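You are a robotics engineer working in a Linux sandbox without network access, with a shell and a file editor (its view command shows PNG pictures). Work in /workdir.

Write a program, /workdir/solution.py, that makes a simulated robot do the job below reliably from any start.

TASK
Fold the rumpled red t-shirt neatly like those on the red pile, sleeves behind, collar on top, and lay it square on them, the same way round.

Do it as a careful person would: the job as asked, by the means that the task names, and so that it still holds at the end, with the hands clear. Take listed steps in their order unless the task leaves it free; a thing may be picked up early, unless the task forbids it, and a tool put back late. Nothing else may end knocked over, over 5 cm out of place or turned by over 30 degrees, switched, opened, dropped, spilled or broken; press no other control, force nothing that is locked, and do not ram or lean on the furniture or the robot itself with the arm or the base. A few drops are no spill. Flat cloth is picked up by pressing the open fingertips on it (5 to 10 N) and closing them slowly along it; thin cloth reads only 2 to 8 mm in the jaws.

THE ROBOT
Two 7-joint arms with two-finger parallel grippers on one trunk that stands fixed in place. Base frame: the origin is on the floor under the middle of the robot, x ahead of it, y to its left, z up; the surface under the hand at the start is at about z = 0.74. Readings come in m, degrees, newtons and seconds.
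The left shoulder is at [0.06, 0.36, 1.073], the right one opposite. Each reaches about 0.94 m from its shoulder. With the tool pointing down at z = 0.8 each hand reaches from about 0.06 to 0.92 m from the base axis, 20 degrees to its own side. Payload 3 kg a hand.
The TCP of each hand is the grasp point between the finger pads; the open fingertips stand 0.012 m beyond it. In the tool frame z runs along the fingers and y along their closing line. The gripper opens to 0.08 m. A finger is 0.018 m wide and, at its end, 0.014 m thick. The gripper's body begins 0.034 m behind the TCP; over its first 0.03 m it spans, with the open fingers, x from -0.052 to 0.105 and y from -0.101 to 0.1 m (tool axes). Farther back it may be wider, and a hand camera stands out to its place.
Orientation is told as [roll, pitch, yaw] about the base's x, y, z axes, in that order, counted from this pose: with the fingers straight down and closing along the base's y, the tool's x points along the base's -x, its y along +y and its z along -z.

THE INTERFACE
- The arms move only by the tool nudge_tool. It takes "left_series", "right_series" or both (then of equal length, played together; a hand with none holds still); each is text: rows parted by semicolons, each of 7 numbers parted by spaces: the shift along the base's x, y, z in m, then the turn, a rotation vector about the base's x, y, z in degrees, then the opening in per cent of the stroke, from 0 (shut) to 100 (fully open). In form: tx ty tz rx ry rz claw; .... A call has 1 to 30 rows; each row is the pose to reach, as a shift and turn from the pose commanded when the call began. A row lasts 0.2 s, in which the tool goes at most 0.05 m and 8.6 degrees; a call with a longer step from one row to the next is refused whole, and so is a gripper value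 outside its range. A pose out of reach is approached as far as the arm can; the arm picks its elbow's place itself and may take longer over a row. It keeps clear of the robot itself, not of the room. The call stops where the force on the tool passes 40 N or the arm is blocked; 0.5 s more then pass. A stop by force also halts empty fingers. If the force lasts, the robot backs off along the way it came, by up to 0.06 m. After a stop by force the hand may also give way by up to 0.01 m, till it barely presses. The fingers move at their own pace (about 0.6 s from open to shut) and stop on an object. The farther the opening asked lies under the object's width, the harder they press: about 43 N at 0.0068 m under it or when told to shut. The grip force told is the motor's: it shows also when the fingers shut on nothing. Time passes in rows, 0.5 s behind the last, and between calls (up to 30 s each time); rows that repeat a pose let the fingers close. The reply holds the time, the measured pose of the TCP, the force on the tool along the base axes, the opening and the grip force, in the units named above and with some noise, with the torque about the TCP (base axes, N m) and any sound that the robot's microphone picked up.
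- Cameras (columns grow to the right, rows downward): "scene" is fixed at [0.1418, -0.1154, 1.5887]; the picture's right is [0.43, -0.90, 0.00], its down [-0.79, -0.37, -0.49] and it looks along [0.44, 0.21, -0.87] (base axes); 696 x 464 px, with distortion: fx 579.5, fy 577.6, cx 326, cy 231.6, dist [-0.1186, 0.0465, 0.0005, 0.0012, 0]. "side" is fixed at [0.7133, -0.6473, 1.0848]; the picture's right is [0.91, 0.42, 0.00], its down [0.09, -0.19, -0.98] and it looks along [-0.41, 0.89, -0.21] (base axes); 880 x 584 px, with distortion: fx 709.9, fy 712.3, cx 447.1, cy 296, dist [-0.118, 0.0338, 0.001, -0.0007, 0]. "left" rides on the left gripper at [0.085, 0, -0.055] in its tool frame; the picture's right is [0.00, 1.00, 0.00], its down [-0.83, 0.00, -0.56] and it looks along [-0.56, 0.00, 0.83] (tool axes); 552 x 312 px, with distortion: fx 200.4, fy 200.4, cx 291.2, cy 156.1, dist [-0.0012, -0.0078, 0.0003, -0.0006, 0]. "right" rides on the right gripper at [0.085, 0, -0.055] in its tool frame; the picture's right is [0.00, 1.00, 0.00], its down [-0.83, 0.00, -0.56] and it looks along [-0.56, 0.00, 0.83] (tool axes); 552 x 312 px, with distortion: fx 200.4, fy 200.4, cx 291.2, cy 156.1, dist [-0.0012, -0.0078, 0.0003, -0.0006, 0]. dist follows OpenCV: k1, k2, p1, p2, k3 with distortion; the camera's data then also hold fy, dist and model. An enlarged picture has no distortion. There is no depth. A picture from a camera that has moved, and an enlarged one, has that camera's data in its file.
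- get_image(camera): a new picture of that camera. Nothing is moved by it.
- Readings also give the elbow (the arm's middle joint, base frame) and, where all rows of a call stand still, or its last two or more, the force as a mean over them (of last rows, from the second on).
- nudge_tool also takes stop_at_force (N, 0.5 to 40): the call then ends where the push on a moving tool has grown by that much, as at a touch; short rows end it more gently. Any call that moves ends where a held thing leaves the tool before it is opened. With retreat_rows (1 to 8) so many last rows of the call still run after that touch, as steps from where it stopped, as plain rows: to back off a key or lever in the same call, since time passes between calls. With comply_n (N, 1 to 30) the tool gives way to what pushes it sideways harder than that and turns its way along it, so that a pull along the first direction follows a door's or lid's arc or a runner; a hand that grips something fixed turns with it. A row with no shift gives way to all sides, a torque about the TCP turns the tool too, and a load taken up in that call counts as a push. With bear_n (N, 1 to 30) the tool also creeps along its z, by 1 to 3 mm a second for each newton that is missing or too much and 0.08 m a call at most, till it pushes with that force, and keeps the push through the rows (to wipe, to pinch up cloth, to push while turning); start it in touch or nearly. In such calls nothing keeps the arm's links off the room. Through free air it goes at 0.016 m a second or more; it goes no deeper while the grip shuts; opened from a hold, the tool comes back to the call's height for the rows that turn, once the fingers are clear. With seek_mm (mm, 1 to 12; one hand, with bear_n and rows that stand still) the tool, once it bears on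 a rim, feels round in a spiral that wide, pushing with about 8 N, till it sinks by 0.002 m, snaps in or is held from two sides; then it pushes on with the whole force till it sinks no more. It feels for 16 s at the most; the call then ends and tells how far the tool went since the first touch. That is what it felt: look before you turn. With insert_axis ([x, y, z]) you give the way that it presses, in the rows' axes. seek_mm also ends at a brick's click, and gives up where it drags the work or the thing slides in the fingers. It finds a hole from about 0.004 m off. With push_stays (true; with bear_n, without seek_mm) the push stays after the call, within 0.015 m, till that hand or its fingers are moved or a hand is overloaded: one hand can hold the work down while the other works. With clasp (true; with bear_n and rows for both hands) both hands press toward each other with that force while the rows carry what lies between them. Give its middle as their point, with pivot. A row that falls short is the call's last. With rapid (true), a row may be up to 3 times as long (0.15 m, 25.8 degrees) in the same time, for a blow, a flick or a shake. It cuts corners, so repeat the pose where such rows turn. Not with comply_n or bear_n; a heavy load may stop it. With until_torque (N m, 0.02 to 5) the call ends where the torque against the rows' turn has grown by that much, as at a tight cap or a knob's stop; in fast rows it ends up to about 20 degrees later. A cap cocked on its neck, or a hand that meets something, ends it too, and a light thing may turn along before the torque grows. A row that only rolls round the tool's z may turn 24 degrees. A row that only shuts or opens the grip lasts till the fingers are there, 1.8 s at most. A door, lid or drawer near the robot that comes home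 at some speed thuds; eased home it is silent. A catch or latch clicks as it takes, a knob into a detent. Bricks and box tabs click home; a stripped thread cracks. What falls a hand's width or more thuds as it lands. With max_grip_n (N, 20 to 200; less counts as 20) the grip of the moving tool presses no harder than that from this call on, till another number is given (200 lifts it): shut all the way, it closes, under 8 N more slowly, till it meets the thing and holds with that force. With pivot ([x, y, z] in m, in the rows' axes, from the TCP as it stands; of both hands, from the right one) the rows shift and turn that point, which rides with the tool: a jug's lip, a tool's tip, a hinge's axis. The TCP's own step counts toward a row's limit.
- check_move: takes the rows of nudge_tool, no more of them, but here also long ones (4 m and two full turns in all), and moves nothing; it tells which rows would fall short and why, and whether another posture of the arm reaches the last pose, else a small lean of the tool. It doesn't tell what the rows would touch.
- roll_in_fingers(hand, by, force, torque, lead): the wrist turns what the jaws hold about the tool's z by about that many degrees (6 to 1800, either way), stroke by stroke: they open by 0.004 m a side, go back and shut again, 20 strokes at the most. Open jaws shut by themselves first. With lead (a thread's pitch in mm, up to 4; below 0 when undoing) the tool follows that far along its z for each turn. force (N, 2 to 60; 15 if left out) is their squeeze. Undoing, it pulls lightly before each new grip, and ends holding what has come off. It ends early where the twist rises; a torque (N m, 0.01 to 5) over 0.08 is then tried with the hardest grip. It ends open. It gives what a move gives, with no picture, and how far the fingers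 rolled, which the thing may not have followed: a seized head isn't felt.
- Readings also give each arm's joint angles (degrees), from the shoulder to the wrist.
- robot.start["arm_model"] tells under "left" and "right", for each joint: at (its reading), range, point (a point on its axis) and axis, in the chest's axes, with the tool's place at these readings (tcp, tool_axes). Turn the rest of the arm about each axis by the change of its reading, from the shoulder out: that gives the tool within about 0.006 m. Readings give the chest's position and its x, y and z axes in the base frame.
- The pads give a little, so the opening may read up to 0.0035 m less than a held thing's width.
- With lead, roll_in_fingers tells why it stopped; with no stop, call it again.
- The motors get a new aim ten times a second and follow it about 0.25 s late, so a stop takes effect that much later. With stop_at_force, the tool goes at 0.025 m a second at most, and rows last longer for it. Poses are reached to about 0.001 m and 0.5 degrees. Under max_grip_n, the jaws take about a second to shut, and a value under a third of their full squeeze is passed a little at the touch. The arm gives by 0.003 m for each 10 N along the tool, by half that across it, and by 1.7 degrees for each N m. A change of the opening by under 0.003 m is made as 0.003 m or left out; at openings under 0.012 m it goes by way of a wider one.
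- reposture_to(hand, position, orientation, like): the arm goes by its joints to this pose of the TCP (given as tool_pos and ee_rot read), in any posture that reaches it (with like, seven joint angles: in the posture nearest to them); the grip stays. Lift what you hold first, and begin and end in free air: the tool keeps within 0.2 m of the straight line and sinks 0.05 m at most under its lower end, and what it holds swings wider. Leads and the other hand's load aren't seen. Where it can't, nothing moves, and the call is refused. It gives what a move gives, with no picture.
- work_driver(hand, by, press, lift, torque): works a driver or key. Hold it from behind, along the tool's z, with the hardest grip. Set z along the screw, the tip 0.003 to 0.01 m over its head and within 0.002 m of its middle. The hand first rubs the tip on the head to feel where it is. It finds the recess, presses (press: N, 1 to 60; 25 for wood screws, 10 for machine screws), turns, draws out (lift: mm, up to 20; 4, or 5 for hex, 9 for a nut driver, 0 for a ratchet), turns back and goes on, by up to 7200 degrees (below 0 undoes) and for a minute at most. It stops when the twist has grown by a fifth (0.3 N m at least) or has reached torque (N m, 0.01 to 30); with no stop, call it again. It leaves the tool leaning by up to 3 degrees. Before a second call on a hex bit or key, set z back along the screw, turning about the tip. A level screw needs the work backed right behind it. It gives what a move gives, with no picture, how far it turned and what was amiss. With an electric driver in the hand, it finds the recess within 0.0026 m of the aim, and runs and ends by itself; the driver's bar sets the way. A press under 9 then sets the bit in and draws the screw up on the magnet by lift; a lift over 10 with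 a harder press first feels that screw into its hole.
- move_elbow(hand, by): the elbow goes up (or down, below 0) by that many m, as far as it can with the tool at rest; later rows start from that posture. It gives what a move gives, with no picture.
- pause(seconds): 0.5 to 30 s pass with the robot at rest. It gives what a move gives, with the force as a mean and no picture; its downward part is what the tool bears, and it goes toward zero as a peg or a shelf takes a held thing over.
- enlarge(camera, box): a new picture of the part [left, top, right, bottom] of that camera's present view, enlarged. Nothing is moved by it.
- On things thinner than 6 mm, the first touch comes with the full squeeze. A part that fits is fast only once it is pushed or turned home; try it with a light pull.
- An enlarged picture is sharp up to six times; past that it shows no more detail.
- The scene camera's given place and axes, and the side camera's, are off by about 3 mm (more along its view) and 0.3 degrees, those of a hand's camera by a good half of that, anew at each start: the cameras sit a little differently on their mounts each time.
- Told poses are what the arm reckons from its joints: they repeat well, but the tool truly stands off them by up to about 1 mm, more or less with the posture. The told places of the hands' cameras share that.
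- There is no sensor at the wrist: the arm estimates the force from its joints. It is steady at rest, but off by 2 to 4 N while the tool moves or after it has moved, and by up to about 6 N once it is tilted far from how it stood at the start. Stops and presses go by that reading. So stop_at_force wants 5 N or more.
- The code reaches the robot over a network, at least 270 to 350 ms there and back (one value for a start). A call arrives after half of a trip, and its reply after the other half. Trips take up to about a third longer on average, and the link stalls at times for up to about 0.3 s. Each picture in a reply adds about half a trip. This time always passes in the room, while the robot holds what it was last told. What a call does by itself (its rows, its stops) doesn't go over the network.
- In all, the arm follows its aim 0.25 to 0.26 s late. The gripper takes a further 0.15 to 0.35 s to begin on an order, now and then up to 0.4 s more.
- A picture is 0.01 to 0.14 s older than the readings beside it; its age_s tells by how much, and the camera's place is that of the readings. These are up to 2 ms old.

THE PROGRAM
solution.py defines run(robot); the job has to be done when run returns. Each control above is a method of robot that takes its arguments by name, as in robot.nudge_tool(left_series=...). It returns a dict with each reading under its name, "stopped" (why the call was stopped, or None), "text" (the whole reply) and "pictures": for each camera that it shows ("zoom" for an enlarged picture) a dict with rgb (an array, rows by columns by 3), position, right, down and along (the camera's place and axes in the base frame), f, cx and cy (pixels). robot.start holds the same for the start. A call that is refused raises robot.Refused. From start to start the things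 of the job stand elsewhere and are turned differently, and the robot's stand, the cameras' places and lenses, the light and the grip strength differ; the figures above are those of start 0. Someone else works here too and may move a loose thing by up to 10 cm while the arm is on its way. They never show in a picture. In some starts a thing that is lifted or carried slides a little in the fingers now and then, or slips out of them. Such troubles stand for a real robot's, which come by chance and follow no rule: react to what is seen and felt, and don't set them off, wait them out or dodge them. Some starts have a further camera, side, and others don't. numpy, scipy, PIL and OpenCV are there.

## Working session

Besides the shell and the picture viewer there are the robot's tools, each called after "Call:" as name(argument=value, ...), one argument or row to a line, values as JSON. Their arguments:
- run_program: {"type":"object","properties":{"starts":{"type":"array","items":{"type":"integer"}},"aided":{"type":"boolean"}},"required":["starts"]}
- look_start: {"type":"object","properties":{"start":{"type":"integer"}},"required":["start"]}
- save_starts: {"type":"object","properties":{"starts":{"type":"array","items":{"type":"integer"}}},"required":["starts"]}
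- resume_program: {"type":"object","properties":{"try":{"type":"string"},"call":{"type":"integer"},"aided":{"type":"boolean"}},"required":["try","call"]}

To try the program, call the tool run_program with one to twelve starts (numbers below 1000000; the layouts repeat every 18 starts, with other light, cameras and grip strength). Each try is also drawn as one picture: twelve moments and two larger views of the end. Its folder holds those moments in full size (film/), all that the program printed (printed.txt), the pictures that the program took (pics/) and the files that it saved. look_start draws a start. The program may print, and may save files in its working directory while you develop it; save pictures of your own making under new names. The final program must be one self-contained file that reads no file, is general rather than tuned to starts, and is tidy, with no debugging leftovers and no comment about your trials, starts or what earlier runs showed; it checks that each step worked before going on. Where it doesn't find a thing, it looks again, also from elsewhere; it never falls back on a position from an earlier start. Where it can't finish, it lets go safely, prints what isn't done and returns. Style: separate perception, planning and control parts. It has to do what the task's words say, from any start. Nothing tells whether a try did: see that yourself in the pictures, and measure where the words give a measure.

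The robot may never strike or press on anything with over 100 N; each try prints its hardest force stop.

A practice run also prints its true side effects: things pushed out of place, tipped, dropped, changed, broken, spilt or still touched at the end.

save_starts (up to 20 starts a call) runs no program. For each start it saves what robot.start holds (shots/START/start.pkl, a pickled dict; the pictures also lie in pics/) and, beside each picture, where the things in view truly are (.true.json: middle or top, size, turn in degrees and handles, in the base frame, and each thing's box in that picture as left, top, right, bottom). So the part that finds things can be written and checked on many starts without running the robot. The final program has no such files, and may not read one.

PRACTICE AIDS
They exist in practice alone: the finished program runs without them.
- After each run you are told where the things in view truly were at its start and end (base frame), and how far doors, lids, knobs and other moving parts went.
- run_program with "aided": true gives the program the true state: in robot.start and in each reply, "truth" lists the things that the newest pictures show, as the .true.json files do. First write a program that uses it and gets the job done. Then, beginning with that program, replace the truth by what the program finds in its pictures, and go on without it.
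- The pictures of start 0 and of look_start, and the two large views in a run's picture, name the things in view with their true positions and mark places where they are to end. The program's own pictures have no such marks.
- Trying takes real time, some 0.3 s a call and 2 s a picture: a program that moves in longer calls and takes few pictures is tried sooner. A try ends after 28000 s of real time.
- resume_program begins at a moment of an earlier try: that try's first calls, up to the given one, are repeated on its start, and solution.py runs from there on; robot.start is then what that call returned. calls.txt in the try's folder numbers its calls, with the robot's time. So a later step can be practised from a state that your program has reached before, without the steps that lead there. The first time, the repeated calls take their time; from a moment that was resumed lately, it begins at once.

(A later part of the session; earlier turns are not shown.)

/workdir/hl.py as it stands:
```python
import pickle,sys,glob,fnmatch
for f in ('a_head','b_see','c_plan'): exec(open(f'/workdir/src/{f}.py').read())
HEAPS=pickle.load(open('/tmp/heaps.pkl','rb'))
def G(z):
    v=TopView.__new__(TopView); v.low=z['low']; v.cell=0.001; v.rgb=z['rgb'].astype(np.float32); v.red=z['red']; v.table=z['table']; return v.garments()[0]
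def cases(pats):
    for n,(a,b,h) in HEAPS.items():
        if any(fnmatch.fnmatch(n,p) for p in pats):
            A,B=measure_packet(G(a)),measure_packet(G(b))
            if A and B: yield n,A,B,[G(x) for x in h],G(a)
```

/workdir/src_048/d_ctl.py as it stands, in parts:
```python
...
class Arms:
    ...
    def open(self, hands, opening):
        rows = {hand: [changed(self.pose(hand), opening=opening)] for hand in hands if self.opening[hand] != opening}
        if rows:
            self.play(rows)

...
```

View /workdir/view/a.png

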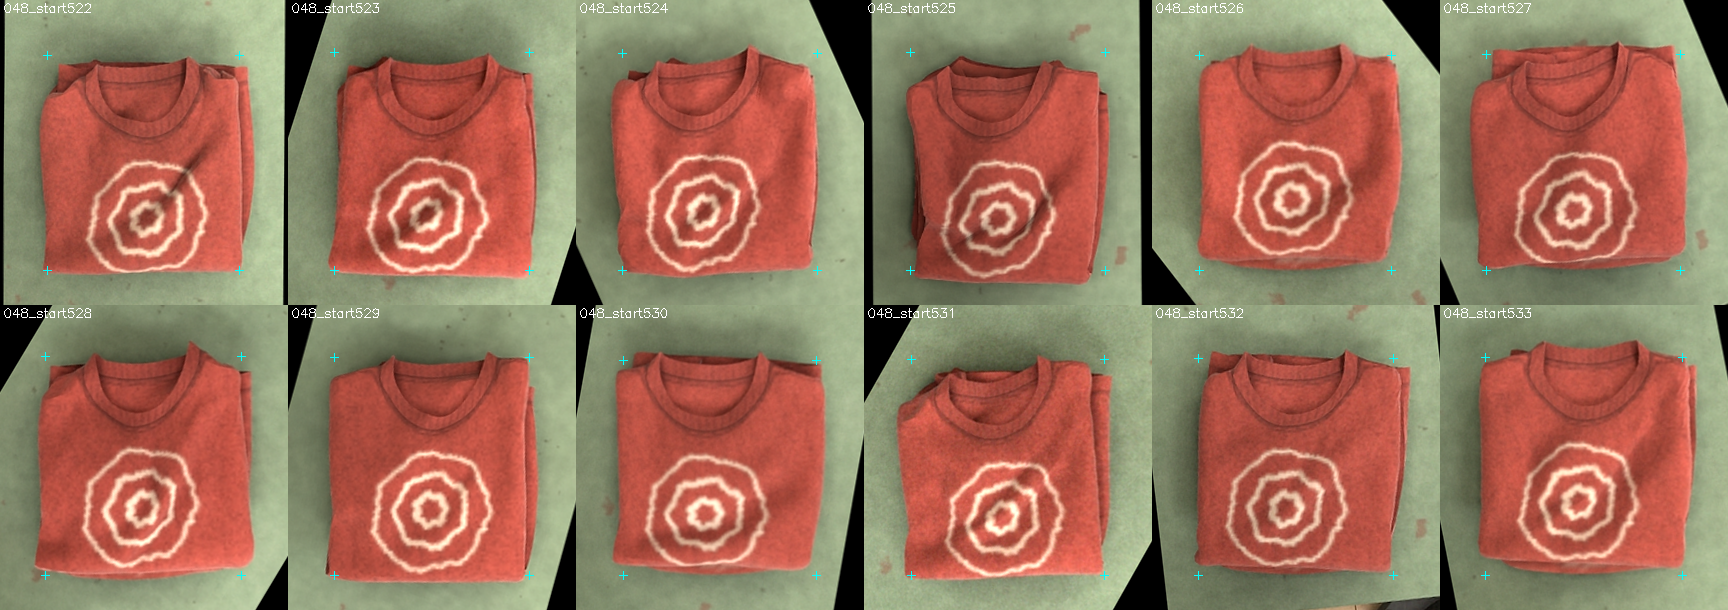

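View /workdir/runs/048_start531/film.png

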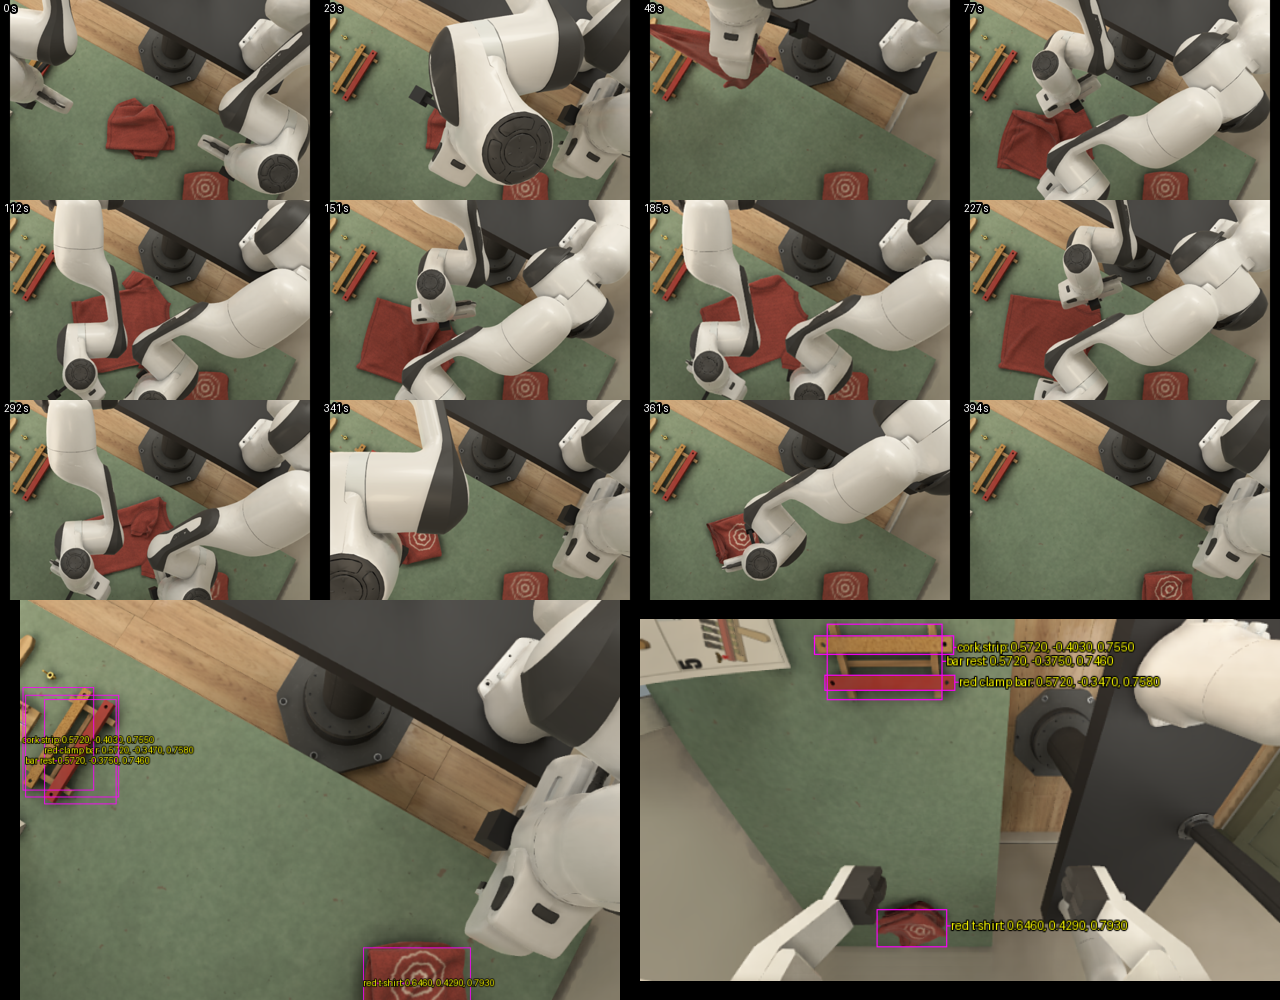

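```bash
cd /workdir && ls runs/048_start531 runs/048_start531/film; cat runs/048_start529/printed.txt; grep -c . runs/048_start529/calls.txt; head -30 st.py; head -20 sq.py
```

```text
runs/048_start531:
calls.txt
film
film.png
pics
printed.txt
solution.py

runs/048_start531/film:
00_0s.png
01_23s.png
02_48s.png
03_77s.png
04_112s.png
05_151s.png
06_185s.png
07_227s.png
08_292s.png
09_341s.png
10_361s.png
11_394s.png
Letting go to look again: the left arm finds no way: it found no way there; nothing moved.
Letting go to look again: the left arm finds no way: it found no way there; nothing moved.
The shirt lies folded on the pile.
479
# st.py runs: the looks before the second side fold, the half fold and the transfer -> view/a.png
exec(open('/workdir/ev.py').read().split("tiles=[]; both")[0])
def gar2(p,z):
    c=mid(p,z); return TopView([p],z,c-0.3,c+0.3).garments()[0]
def draw(g,F,lo,hi,half,t,S=620):
    a,b=np.meshgrid(np.arange(hi,lo,-1/S),np.arange(half,-half,-1/S),indexing='ij'); w=F.world(np.stack([a,b],-1))
    rgb=g.view.rgb*(190/np.percentile(g.view.rgb[g.mask,0],80)); c=((w-g.view.low)*1000).astype(np.float32)
    im=np.clip(cv2.remap(rgb,c[...,1],c[...,0],cv2.INTER_CUBIC),0,255).astype(np.uint8)
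    cv2.putText(im,t,(3,12),0,.42,(255,255,255)); return im
tiles=[]
for pat in sys.argv[1:]:
  for d in sorted(glob.glob('runs/'+pat)):
    P=[pic(f) for f in sorted(glob.glob(d+'/pics/*_zoom.png'),key=lambda f:int(f.split('/')[-1].split('_')[0]))]
    last=mid(P[-1],PILE_Z); k=[i for i,p in enumerate(P) if distance(mid(p,PILE_Z),last)>0.13][-1]
    s,pk=gar2(P[k-1],CLOTH_Z),gar2(P[k],CLOTH_Z); b=find_folded_body(s,0.0875,142); A=measure_packet(pk)
    if not b: continue
    F=Frame(b.frame.world((-0.19,0)),b.frame.angle+180)
    tiles.append(np.vstack([draw(s,F,-0.215,0.22,0.12,d[10:]),draw(pk,F,-0.05,0.22,0.12,'%.0fx%.0f'%(A.length*1e3,A.width*1e3))]))
C=12; tiles+=[tiles[0]*0]*(-len(tiles)%C if len(tiles)>C else 0)
cv2.imwrite('view/a.png',np.vstack([np.hstack(tiles[i:i+C]) for i in range(0,len(tiles),C)])[...,::-1])
# sq.py runs: packet, pile and every later look at the heap, in the pile's frame -> view/a.png
exec(open('/workdir/ev.py').read().split("tiles=[]; both")[0])
def draw(g,F,box,t):
    S=800; a,b=np.meshgrid(np.arange(0.27,-0.07,-1/S),np.arange(0.16,-0.16,-1/S),indexing='ij'); w=F.world(np.stack([a,b],-1))
    rgb=g.view.rgb*(190/np.percentile(g.view.rgb[...,0],90)); c=((w-g.view.low)*1000).astype(np.float32)
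    im=np.clip(cv2.remap(rgb,c[...,1],c[...,0],cv2.INTER_CUBIC),0,255).astype(np.uint8)
    for l,c in ((0,-1),(0,1),(box[0],1),(box[0],-1)): cv2.drawMarker(im,(int((0.16-c*box[1]/2)*S),int((0.27-l)*S)),(0,255,255),0,9)
    cv2.putText(im,t,(3,12),0,.42,(255,255,255)); return im
rows=[]
for pat in sys.argv[1:]:
  for d in sorted(glob.glob('runs/'+pat)):
    P=[pic(f) for f in sorted(glob.glob(d+'/pics/*_zoom.png'),key=lambda f:int(f.split('/')[-1].split('_')[0]))]
    last=mid(P[-1],PILE_Z); k=[i for i,p in enumerate(P) if distance(mid(p,PILE_Z),last)>0.13][-1]
    pk,pile=gar(P[k],CLOTH_Z),gar(P[k+1],PILE_Z-0.005); A,B=measure_packet(pk),measure_packet(pile)
    row=[draw(pk,A.frame,(B.length,B.width),d[5:]),draw(pile,B.frame,(B.length,B.width),'pile')]
    for p in P[k+2:]:
        g=gar(p,PILE_Z+0.012); E=find_on_pile(g,B,A); im=draw(g,B.frame,(B.length,B.width),'ang %.0f mis %.0f'%(wrap(E.frame.angle-B.frame.angle),E.misfit(B)*1e3))
        l=B.frame.local(E.corners()); cv2.polylines(im,[np.stack([(0.16-l[:,1])*800,(0.27-l[:,0])*800],1).astype(np.int32)],True,(255,255,0),1); row.append(im)
    rows.append(row)
n=max(map(len,rows))
```

```bash
cd /workdir && python3 - <<'E'
import glob
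from PIL import Image
ims=[]
for s in (531,522,525,533):
    f=sorted(glob.glob(f'runs/048_start{s}/pics/*_zoom.png'),key=lambda f:int(f.split('/')[-1].split('_')[0]))
    im=Image.open(f[-1]).convert('RGB'); im=im.resize((int(im.width*450/im.height),450)); ims.append(im)
W=sum(i.width for i in ims); o=Image.new('RGB',(W,450)); x=0
for i in ims: o.paste(i,(x,0)); x+=i.width
o.save('view/b.png')
E
python3 st.py '048_*'
```

```text
(no output)
```

View /workdir/view/b.png

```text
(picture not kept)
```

View /workdir/view/a.png

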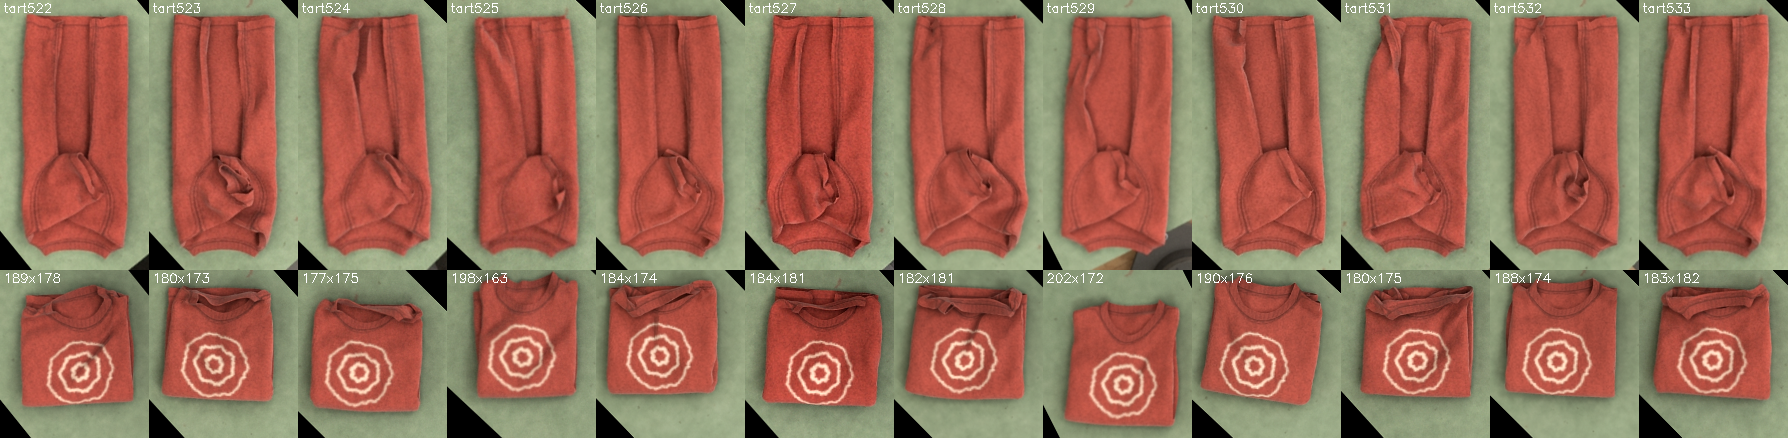

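Call:
run_program(
  starts=[534,535,536,537,538,539,540,541,542,543,544,545],
)

```text
start 534: the program ran to its end; ended at 239 s after 121 calls; force stops 0; side effects: none; picture: runs/049_start534/film.png
truly, at the start (base frame, m): red t-shirt middle [0.516, 0.021, 0.756], its own corners (two of the hem, then the upper outer ends) [[0.434, -0.014, 0.742], [0.595, -0.114, 0.752], [0.595, -0.009, 0.749], [0.558, 0.124, 0.741]], the middle of its top edge [0.591, -0.038, 0.747], 36% lying open; folded red t-shirt middle [0.458, 0.425, 0.77], turned -95.0 degrees; folded red t-shirt middle [0.463, 0.429, 0.75], turned -97.0 degrees; red clamp bar middle [0.472, -0.397, 0.758], turned 0.0 degrees; bar rest middle [0.472, -0.425, 0.746], turned -90.0 degrees; cork strip middle [0.472, -0.453, 0.755], turned 0.0 degrees
truly, at the end (base frame, m): red t-shirt middle [0.445, 0.425, 0.793], its own corners (two of the hem, then the upper outer ends) [[0.527, 0.454, 0.788], [0.519, 0.388, 0.79], [0.458, 0.442, 0.803], [0.461, 0.411, 0.786]], the middle of its top edge [0.546, 0.42, 0.782], 29% lying open; folded red t-shirt middle [0.457, 0.426, 0.77], turned -94.0 degrees; red clamp bar middle [0.472, -0.397, 0.758], turned 0.0 degrees; folded red t-shirt middle [0.462, 0.43, 0.75], turned -97.0 degrees; cork strip middle [0.472, -0.453, 0.755], turned 0.0 degrees; bar rest middle [0.472, -0.425, 0.746], turned -90.0 degrees
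The shirt lies folded on the pile.

start 535: the program ran to its end; ended at 249 s after 132 calls; force stops 0; side effects: none; picture: runs/049_start535/film.png
truly, at the start (base frame, m): red t-shirt middle [0.604, -0.023, 0.756], its own corners (two of the hem, then the upper outer ends) [[0.527, -0.066, 0.742], [0.696, -0.149, 0.752], [0.686, -0.045, 0.749], [0.636, 0.084, 0.741]], the middle of its top edge [0.685, -0.074, 0.747], 36% lying open; folded red t-shirt middle [0.567, 0.385, 0.77], turned -63.0 degrees; folded red t-shirt middle [0.569, 0.393, 0.75], turned -65.0 degrees; red clamp bar middle [0.522, -0.447, 0.758], turned 0.0 degrees; bar rest middle [0.522, -0.475, 0.746], turned -90.0 degrees; cork strip middle [0.522, -0.503, 0.755], turned 0.0 degrees
truly, at the end (base frame, m): red t-shirt middle [0.557, 0.379, 0.792], its own corners (two of the hem, then the upper outer ends) [[0.629, 0.448, 0.793], [0.646, 0.396, 0.79], [0.561, 0.4, 0.796], [0.553, 0.367, 0.786]], the middle of its top edge [0.645, 0.417, 0.794], 30% lying open; folded red t-shirt middle [0.567, 0.385, 0.77], turned -62.0 degrees; red clamp bar middle [0.522, -0.447, 0.758], turned 0.0 degrees; folded red t-shirt middle [0.569, 0.393, 0.75], turned -65.0 degrees
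The shirt lies folded on the pile.

start 536: the program ran to its end; ended at 231 s after 119 calls; force stops 0; side effects: none; picture: runs/049_start536/film.png
truly, at the start (base frame, m): red t-shirt middle [0.569, 0.0, 0.756], its own corners (two of the hem, then the upper outer ends) [[0.499, -0.053, 0.742], [0.678, -0.112, 0.752], [0.653, -0.01, 0.749], [0.586, 0.111, 0.741]], the middle of its top edge [0.656, -0.039, 0.747], 36% lying open; folded red t-shirt middle [0.457, 0.339, 0.77], turned -83.0 degrees; folded red t-shirt middle [0.463, 0.347, 0.75], turned -85.0 degrees; red clamp bar middle [0.522, -0.497, 0.758], turned 0.0 degrees; bar rest middle [0.522, -0.525, 0.746], turned -90.0 degrees; cork strip middle [0.522, -0.553, 0.755], turned 0.0 degrees
truly, at the end (base frame, m): red t-shirt middle [0.461, 0.336, 0.793], its own corners (two of the hem, then the upper outer ends) [[0.533, 0.377, 0.795], [0.544, 0.307, 0.79], [0.474, 0.354, 0.794], [0.466, 0.354, 0.79]], the middle of its top edge [0.558, 0.34, 0.784], 29% lying open; folded red t-shirt middle [0.457, 0.339, 0.77], turned -83.0 degrees; folded red t-shirt middle [0.463, 0.347, 0.75], turned -85.0 degrees
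The shirt lies folded on the pile.

start 537: the program ran to its end; ended at 267 s after 136 calls; force stops 0; side effects: none; picture: runs/049_start537/film.png
truly, at the start (base frame, m): red t-shirt middle [0.509, -0.037, 0.756], its own corners (two of the hem, then the upper outer ends) [[0.456, -0.108, 0.742], [0.644, -0.114, 0.752], [0.592, -0.023, 0.749], [0.494, 0.074, 0.741]], the middle of its top edge [0.603, -0.05, 0.747], 36% lying open; folded red t-shirt middle [0.41, 0.304, 0.77], turned -99.0 degrees; folded red t-shirt middle [0.415, 0.308, 0.75], turned -102.0 degrees; red clamp bar middle [0.472, -0.497, 0.758], turned 0.0 degrees; bar rest middle [0.472, -0.525, 0.746], turned -90.0 degrees; cork strip middle [0.472, -0.553, 0.755], turned 0.0 degrees
truly, at the end (base frame, m): red t-shirt middle [0.404, 0.308, 0.792], its own corners (two of the hem, then the upper outer ends) [[0.487, 0.325, 0.79], [0.466, 0.264, 0.788], [0.433, 0.343, 0.794], [0.428, 0.296, 0.795]], the middle of its top edge [0.502, 0.296, 0.782], 29% lying open; folded red t-shirt middle [0.41, 0.304, 0.77], turned -99.0 degrees; folded red t-shirt middle [0.415, 0.308, 0.75], turned -102.0 degrees; red clamp bar middle [0.472, -0.497, 0.758], turned 0.0 degrees
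The shirt lies folded on the pile.

start 538: the program ran to its end; ended at 247 s after 119 calls; force stops 0; side effects: none; picture: runs/049_start538/film.png
truly, at the start (base frame, m): red t-shirt middle [0.576, 0.01, 0.756], its own corners (two of the hem, then the upper outer ends) [[0.51, -0.049, 0.742], [0.693, -0.093, 0.752], [0.66, 0.007, 0.749], [0.584, 0.122, 0.741]], the middle of its top edge [0.666, -0.022, 0.747], 36% lying open; red clamp bar middle [0.522, -0.497, 0.758], turned 0.0 degrees; folded red t-shirt middle [0.462, 0.214, 0.77], turned -79.0 degrees; bar rest middle [0.522, -0.525, 0.746], turned -90.0 degrees; folded red t-shirt middle [0.466, 0.223, 0.75], turned -82.0 degrees; cork strip middle [0.522, -0.553, 0.755], turned 0.0 degrees
truly, at the end (base frame, m): red t-shirt middle [0.458, 0.212, 0.793], its own corners (two of the hem, then the upper outer ends) [[0.535, 0.243, 0.788], [0.531, 0.19, 0.789], [0.463, 0.24, 0.791], [0.485, 0.218, 0.785]], the middle of its top edge [0.55, 0.224, 0.788], 28% lying open; folded red t-shirt middle [0.461, 0.214, 0.77], turned -79.0 degrees; folded red t-shirt middle [0.466, 0.223, 0.75], turned -82.0 degrees
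The shirt lies folded on the pile.

start 539: the program ran to its end; ended at 245 s after 119 calls; force stops 0; side effects: none; picture: runs/049_start539/film.png
truly, at the start (base frame, m): red t-shirt middle [0.584, 0.048, 0.756], its own corners (two of the hem, then the upper outer ends) [[0.504, 0.008, 0.741], [0.669, -0.083, 0.752], [0.664, 0.022, 0.749], [0.621, 0.153, 0.741]], the middle of its top edge [0.662, -0.007, 0.747], 36% lying open; folded red t-shirt middle [0.519, 0.302, 0.77], turned -110.0 degrees; folded red t-shirt middle [0.522, 0.305, 0.75], turned -113.0 degrees; red clamp bar middle [0.572, -0.447, 0.758], turned 0.0 degrees; bar rest middle [0.572, -0.475, 0.746], turned -90.0 degrees; cork strip middle [0.572, -0.503, 0.755], turned 0.0 degrees
truly, at the end (base frame, m): red t-shirt middle [0.514, 0.305, 0.793], its own corners (two of the hem, then the upper outer ends) [[0.614, 0.332, 0.791], [0.578, 0.24, 0.79], [0.536, 0.307, 0.785], [0.497, 0.335, 0.792]], the middle of its top edge [0.602, 0.271, 0.789], 29% lying open; folded red t-shirt middle [0.519, 0.302, 0.77], turned -110.0 degrees; folded red t-shirt middle [0.522, 0.305, 0.75], turned -113.0 degrees; red clamp bar middle [0.572, -0.447, 0.758], turned 0.0 degrees
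The shirt lies folded on the pile.

start 540: the program ran to its end; ended at 271 s after 138 calls; force stops 0; side effects: none; picture: runs/049_start540/film.png
truly, at the start (base frame, m): red t-shirt middle [0.508, -0.002, 0.756], its own corners (two of the hem, then the upper outer ends) [[0.432, -0.047, 0.742], [0.603, -0.126, 0.752], [0.59, -0.022, 0.749], [0.538, 0.106, 0.741]], the middle of its top edge [0.59, -0.051, 0.747], 36% lying open; folded red t-shirt middle [0.606, 0.269, 0.77], turned -88.0 degrees; red clamp bar middle [0.522, -0.497, 0.758], turned 0.0 degrees; folded red t-shirt middle [0.612, 0.274, 0.75], turned -90.0 degrees; bar rest middle [0.522, -0.525, 0.746], turned -90.0 degrees; cork strip middle [0.522, -0.553, 0.755], turned 0.0 degrees
truly, at the end (base frame, m): red t-shirt middle [0.596, 0.269, 0.792], its own corners (two of the hem, then the upper outer ends) [[0.677, 0.28, 0.788], [0.672, 0.231, 0.792], [0.607, 0.299, 0.795], [0.626, 0.229, 0.79]], the middle of its top edge [0.692, 0.275, 0.783], 27% lying open; folded red t-shirt middle [0.606, 0.269, 0.77], turned -88.0 degrees
The shirt lies folded on the pile.

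start 541: the program ran to its end; ended at 274 s after 136 calls; force stops 0; side effects: none; picture: runs/049_start541/film.png
truly, at the start (base frame, m): red t-shirt middle [0.604, 0.049, 0.756], its own corners (two of the hem, then the upper outer ends) [[0.549, -0.022, 0.742], [0.738, -0.031, 0.752], [0.688, 0.061, 0.749], [0.591, 0.16, 0.741]], the middle of its top edge [0.698, 0.033, 0.747], 36% lying open; folded red t-shirt middle [0.585, 0.383, 0.77], turned -72.0 degrees; folded red t-shirt middle [0.588, 0.394, 0.75], turned -74.0 degrees; red clamp bar middle [0.522, -0.447, 0.758], turned 0.0 degrees; bar rest middle [0.522, -0.475, 0.746], turned -90.0 degrees; cork strip middle [0.522, -0.503, 0.755], turned 0.0 degrees
truly, at the end (base frame, m): red t-shirt middle [0.588, 0.383, 0.793], its own corners (two of the hem, then the upper outer ends) [[0.65, 0.44, 0.79], [0.66, 0.37, 0.789], [0.589, 0.413, 0.8], [0.615, 0.378, 0.791]], the middle of its top edge [0.687, 0.403, 0.777], 29% lying open; folded red t-shirt middle [0.584, 0.383, 0.77], turned -72.0 degrees; red clamp bar middle [0.522, -0.447, 0.758], turned 0.0 degrees; folded red t-shirt middle [0.588, 0.394, 0.75], turned -74.0 degrees
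The shirt lies folded on the pile.

start 542: the program ran to its end; ended at 306 s after 155 calls; force stops 0; side effects: none; picture: runs/049_start542/film.png
truly, at the start (base frame, m): red t-shirt middle [0.566, -0.026, 0.756], its own corners (two of the hem, then the upper outer ends) [[0.521, -0.102, 0.742], [0.709, -0.089, 0.752], [0.648, -0.003, 0.749], [0.54, 0.083, 0.741]], the middle of its top edge [0.662, -0.03, 0.747], 36% lying open; folded red t-shirt middle [0.608, 0.283, 0.77], turned -114.0 degrees; folded red t-shirt middle [0.611, 0.285, 0.75], turned -116.0 degrees; red clamp bar middle [0.522, -0.497, 0.758], turned 0.0 degrees; bar rest middle [0.522, -0.525, 0.746], turned -90.0 degrees; cork strip middle [0.522, -0.553, 0.755], turned 0.0 degrees
truly, at the end (base frame, m): red t-shirt middle [0.604, 0.283, 0.793], its own corners (two of the hem, then the upper outer ends) [[0.695, 0.237, 0.796], [0.674, 0.203, 0.791], [0.63, 0.303, 0.795], [0.597, 0.292, 0.792]], the middle of its top edge [0.681, 0.25, 0.798], 27% lying open; folded red t-shirt middle [0.608, 0.283, 0.77], turned -114.0 degrees
The shirt lies folded on the pile.

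start 543: the program ran to its end; ended at 267 s after 136 calls; force stops 0; side effects: none; picture: runs/049_start543/film.png
truly, at the start (base frame, m): red t-shirt middle [0.498, -0.024, 0.756], its own corners (two of the hem, then the upper outer ends) [[0.416, -0.06, 0.742], [0.577, -0.159, 0.752], [0.577, -0.053, 0.749], [0.54, 0.08, 0.741]], the middle of its top edge [0.573, -0.083, 0.747], 36% lying open; folded red t-shirt middle [0.416, 0.387, 0.77], turned -91.0 degrees; folded red t-shirt middle [0.422, 0.392, 0.75], turned -93.0 degrees; red clamp bar middle [0.472, -0.447, 0.758], turned 0.0 degrees; bar rest middle [0.472, -0.475, 0.746], turned -90.0 degrees; cork strip middle [0.472, -0.503, 0.755], turned 0.0 degrees
truly, at the end (base frame, m): red t-shirt middle [0.412, 0.388, 0.794], its own corners (two of the hem, then the upper outer ends) [[0.496, 0.393, 0.79], [0.491, 0.359, 0.789], [0.417, 0.401, 0.799], [0.396, 0.397, 0.794]], the middle of its top edge [0.512, 0.396, 0.79], 27% lying open; folded red t-shirt middle [0.416, 0.387, 0.77], turned -91.0 degrees; folded red t-shirt middle [0.422, 0.392, 0.75], turned -93.0 degrees; red clamp bar middle [0.472, -0.447, 0.758], turned 0.0 degrees; bar rest middle [0.472, -0.475, 0.746], turned -90.0 degrees; cork strip middle [0.472, -0.503, 0.755], turned 0.0 degrees
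The shirt lies folded on the pile.

start 544: the program ran to its end; ended at 230 s after 121 calls; force stops 0; side effects: none; picture: runs/049_start544/film.png
truly, at the start (base frame, m): red t-shirt middle [0.504, 0.09, 0.756], its own corners (two of the hem, then the upper outer ends) [[0.42, 0.062, 0.742], [0.571, -0.052, 0.752], [0.581, 0.053, 0.749], [0.556, 0.189, 0.741]], the middle of its top edge [0.574, 0.025, 0.747], 36% lying open; folded red t-shirt middle [0.507, 0.34, 0.77], turned -127.0 degrees; folded red t-shirt middle [0.507, 0.344, 0.75], turned -130.0 degrees
truly, at the end (base frame, m): red t-shirt middle [0.502, 0.34, 0.793], its own corners (two of the hem, then the upper outer ends) [[0.6, 0.316, 0.788], [0.54, 0.252, 0.79], [0.531, 0.351, 0.794], [0.499, 0.36, 0.785]], the middle of its top edge [0.577, 0.284, 0.788], 29% lying open; folded red t-shirt middle [0.506, 0.34, 0.77], turned -127.0 degrees; red clamp bar middle [0.472, -0.397, 0.758], turned 0.0 degrees; folded red t-shirt middle [0.507, 0.344, 0.75], turned -130.0 degrees; cork strip middle [0.472, -0.453, 0.755], turned 0.0 degrees; bar rest middle [0.472, -0.425, 0.746], turned -90.0 degrees
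The shirt lies folded on the pile.

start 545: the program ran to its end; ended at 271 s after 136 calls; force stops 0; side effects: none; picture: runs/049_start545/film.png
truly, at the start (base frame, m): red t-shirt middle [0.579, 0.05, 0.756], its own corners (two of the hem, then the upper outer ends) [[0.513, -0.01, 0.742], [0.697, -0.052, 0.752], [0.663, 0.048, 0.749], [0.585, 0.162, 0.741]], the middle of its top edge [0.669, 0.019, 0.747], 36% lying open; folded red t-shirt middle [0.489, 0.354, 0.77], turned -112.0 degrees; folded red t-shirt middle [0.492, 0.356, 0.75], turned -115.0 degrees; red clamp bar middle [0.522, -0.447, 0.758], turned 0.0 degrees; bar rest middle [0.522, -0.475, 0.746], turned -90.0 degrees
truly, at the end (base frame, m): red t-shirt middle [0.491, 0.351, 0.792], its own corners (two of the hem, then the upper outer ends) [[0.584, 0.33, 0.788], [0.555, 0.285, 0.789], [0.501, 0.372, 0.798], [0.495, 0.32, 0.794]], the middle of its top edge [0.579, 0.32, 0.789], 28% lying open; folded red t-shirt middle [0.489, 0.354, 0.77], turned -112.0 degrees; folded red t-shirt middle [0.492, 0.356, 0.75], turned -115.0 degrees; red clamp bar middle [0.522, -0.447, 0.758], turned 0.0 degrees
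The shirt lies folded on the pile.
```

```bash
cd /workdir && md5sum solution.py runs/049_start534/solution.py runs/048_start522/solution.py && python3 ev.py '049_*'; cat runs/049_*/printed.txt | sort | uniq -c
```

```text
f4ce836ab8152af60cbedfdfb02214cb  solution.py
f4ce836ab8152af60cbedfdfb02214cb  runs/049_start534/solution.py
f4ce836ab8152af60cbedfdfb02214cb  runs/048_start522/solution.py
049_start534 looks  9/1 pile 189x170 hd  -5 pk 198x184 | ang   2 mis  6 | over L   3  10 R   7   4 fold  10 top   2
049_start535 looks 10/2 pile 188x169 hd  27 pk 190x181 | ang  -1 mis  8 | over L   4   6 R   7  12 fold   8 top  -3
049_start536 looks  9/1 pile 188x169 hd   7 pk 179x182 | ang   3 mis 13 | over L   7   2 R  11   8 fold  -1 top  18
049_start537 looks 10/1 pile 188x169 hd -10 pk 200x177 | ang   1 mis  8 | over L   8  12 R   3   5 fold   4 top   6
049_start538 looks  9/1 pile 189x170 hd  10 pk 187x178 | ang   1 mis  4 | over L   6   8 R   3   7 fold  -1 top   2
049_start539 looks  9/1 pile 188x170 hd -21 pk 191x190 | ang   3 mis  9 | over L   7   9 R  11   9 fold   1 top  10
049_start540 looks 10/1 pile 188x169 hd   1 pk 198x177 | ang  -2 mis  6 | over L  10   7 R   1   8 fold   4 top   3
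049_start541 looks 10/1 pile 189x169 hd  17 pk 182x181 | ang  -2 mis 11 | over L   8   2 R  -0   7 fold  -2 top  19
049_start542 looks 11/1 pile 187x169 hd -24 pk 186x162 | ang  -5 mis 14 | over L   5  -2 R  -7   8 fold  -0 top  15
049_start543 looks 10/1 pile 189x169 hd  -0 pk 177x173 | ang   0 mis  4 | over L   2   3 R  -1   1 fold  -2 top   9
049_start544 looks  9/1 pile 187x168 hd -38 pk 193x179 | ang   0 mis  6 | over L   4   2 R   7  13 fold  -1 top   8
049_start545 looks 10/1 pile 188x170 hd -23 pk 186x177 | ang  -1 mis 11 | over L   7   4 R   5   5 fold  -1 top   9
     12 The shirt lies folded on the pile.
```

View /workdir/view/a.png

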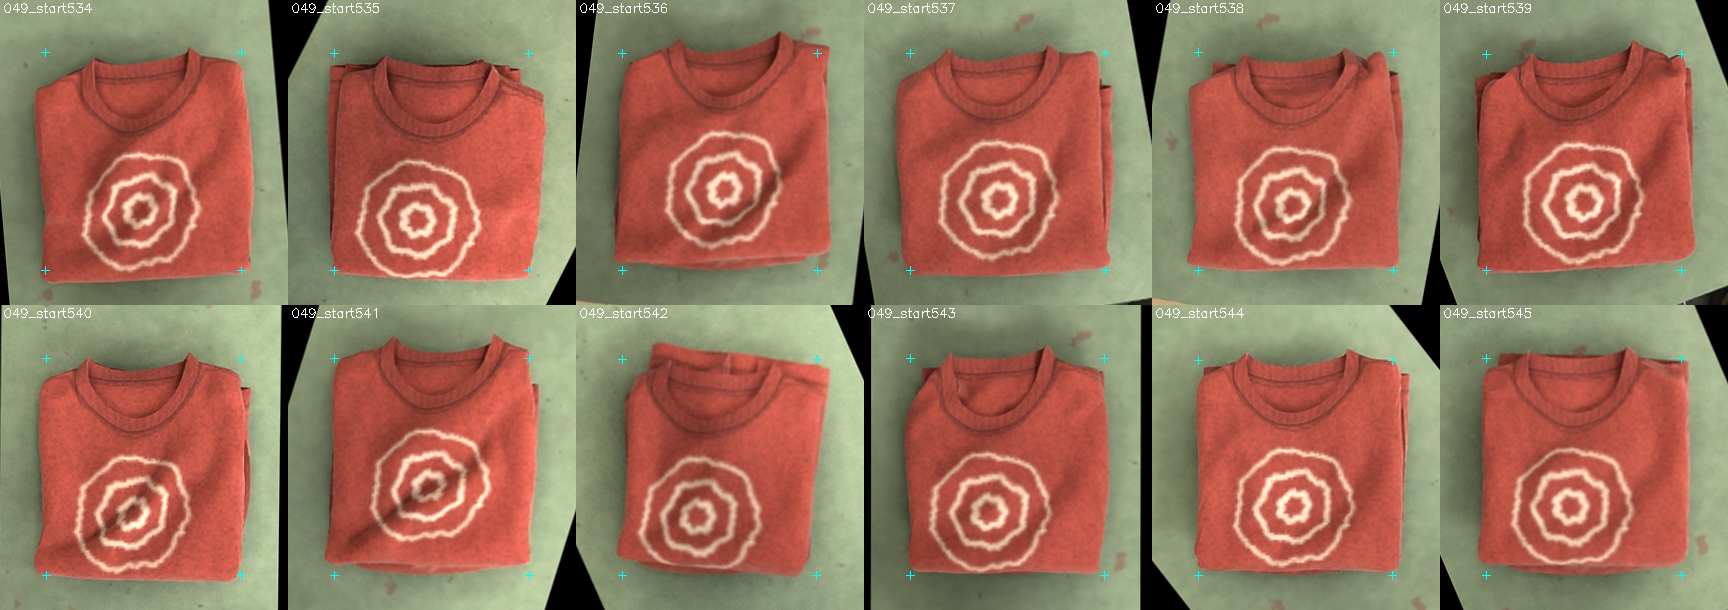

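```bash
cd /workdir && head -12 runs/049_start542/calls.txt | cut -c1-220; echo; grep -il "slip\|thud\|stopped\|left the\|drop" runs/048_*/calls.txt runs/049_*/calls.txt; cat runs/048_*/printed.txt | sort | uniq -c; echo; cat so.py | head -40; python3 sq.py '049_start542' '049_start536' '049_start541'
```

```text
1 3.2 s reposture_to
2 5.6 s reposture_to
3 6.6 s nudge_tool
4 6.9 s get_image
5 7.6 s get_image
6 8.0 s get_image
7 11.2 s reposture_to
8 11.5 s get_image
9 14.4 s reposture_to
10 15.5 s nudge_tool
11 15.8 s get_image
12 16.4 s get_image

      2 Letting go to look again: the left arm finds no way: it found no way there; nothing moved.
     12 The shirt lies folded on the pile.

exec(open('/workdir/hl.py').read())
R=[]
for n,A,B,H,pk in cases(['036*','04*']):
    for g in H: E=find_on_pile(g,B,A); B=pile_under(g,B,E)
    def out(P): 
        h=np.array([P.length,P.width])/2; return (np.abs(P.frame.local(g.outline)-(h[0],0))-h).max(axis=1)
    l=B.frame.local(g.outline); side=l[:,0]<B.length-0.01
    R.append((np.minimum(out(B),out(E))[side].max()*1e3,np.minimum(out(B),out(E)).max()*1e3,overhang(g,B)*1e3,n))
for r in sorted(R)[::-1][:10]: print('%.0f %.0f %.0f %s'%r)
print(len(R))
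```

View /workdir/view/a.png

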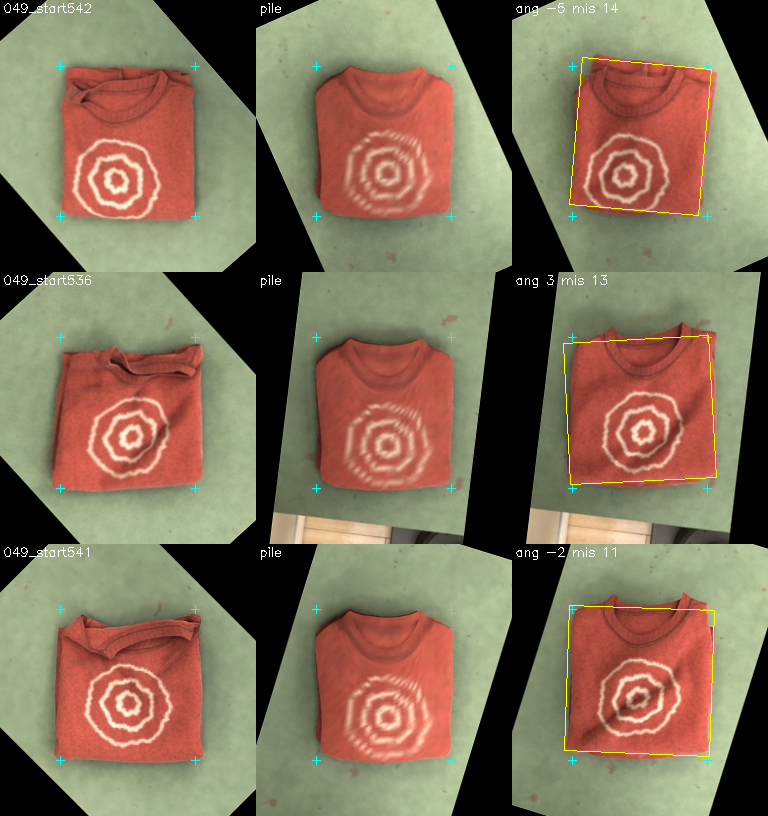

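```bash
cd /workdir && python3 - <<'E'
import glob
from PIL import Image, ImageDraw
tiles=[]
for run,s in (('048',529),('048',525),('048',531),('048',527),('049',542)):
    f=sorted(glob.glob(f'runs/{run}_start{s}/pics/*_zoom.png'),key=lambda f:int(f.split('/')[-1].split('_')[0]))
    for i,x in enumerate(f):
        im=Image.open(x).convert('RGB'); w,h=im.size; c=min(w,int(h*1.2)); im=im.crop(((w-c)//2,0,(w+c)//2,h)).resize((156,130))
        ImageDraw.Draw(im).text((2,2),f'{s}:{i}',fill='white'); tiles.append(im)
C=12; R=-(-len(tiles)//C); o=Image.new('RGB',(156*C,130*R))
for i,t in enumerate(tiles): o.paste(t,(156*(i%C),130*(i//C)))
o.save('view/c.png')
E
grep -n -i "start\b.*[0-9]\|trial\|debug\|TODO" solution.py | grep "#\|\"\"\"" ; awk 'length>120' solution.py | wc -l; grep -n "^import\|^from" solution.py
```

```text
0
8:from collections import namedtuple
9:from contextlib import suppress
10:from itertools import chain, permutations
12:import cv2
13:import numpy as np
14:from scipy import ndimage
15:from scipy.spatial import cKDTree
16:from scipy.spatial.transform import Rotation
```

View /workdir/view/c.png

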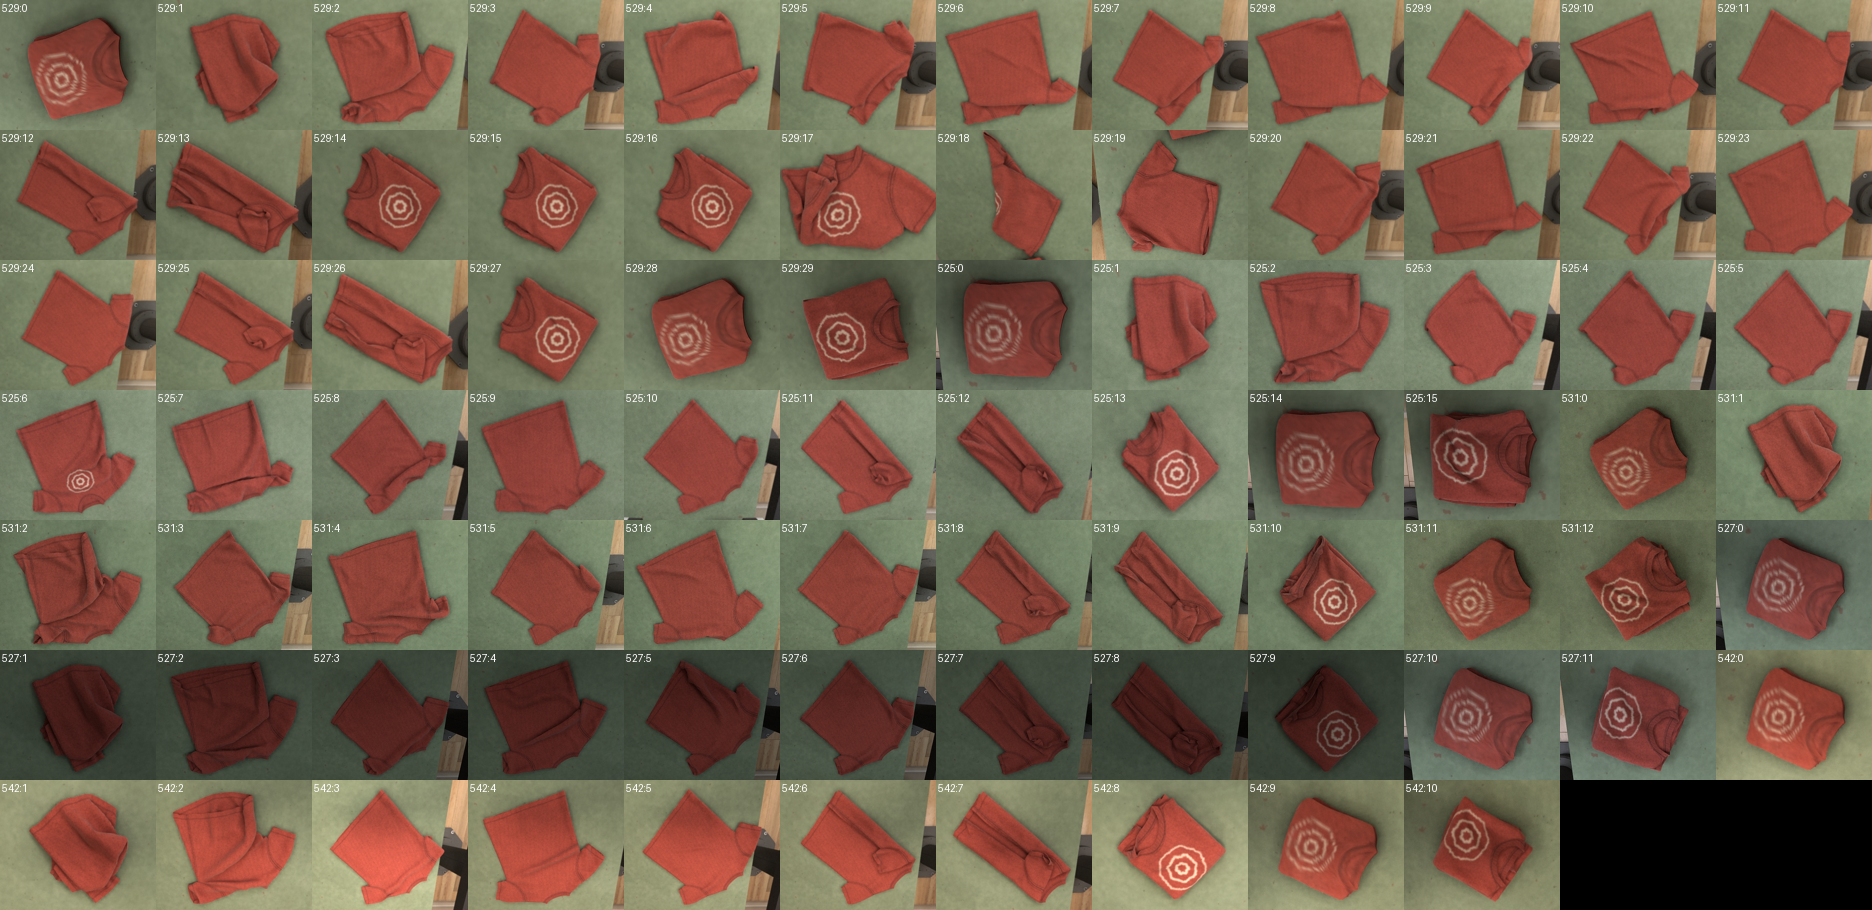

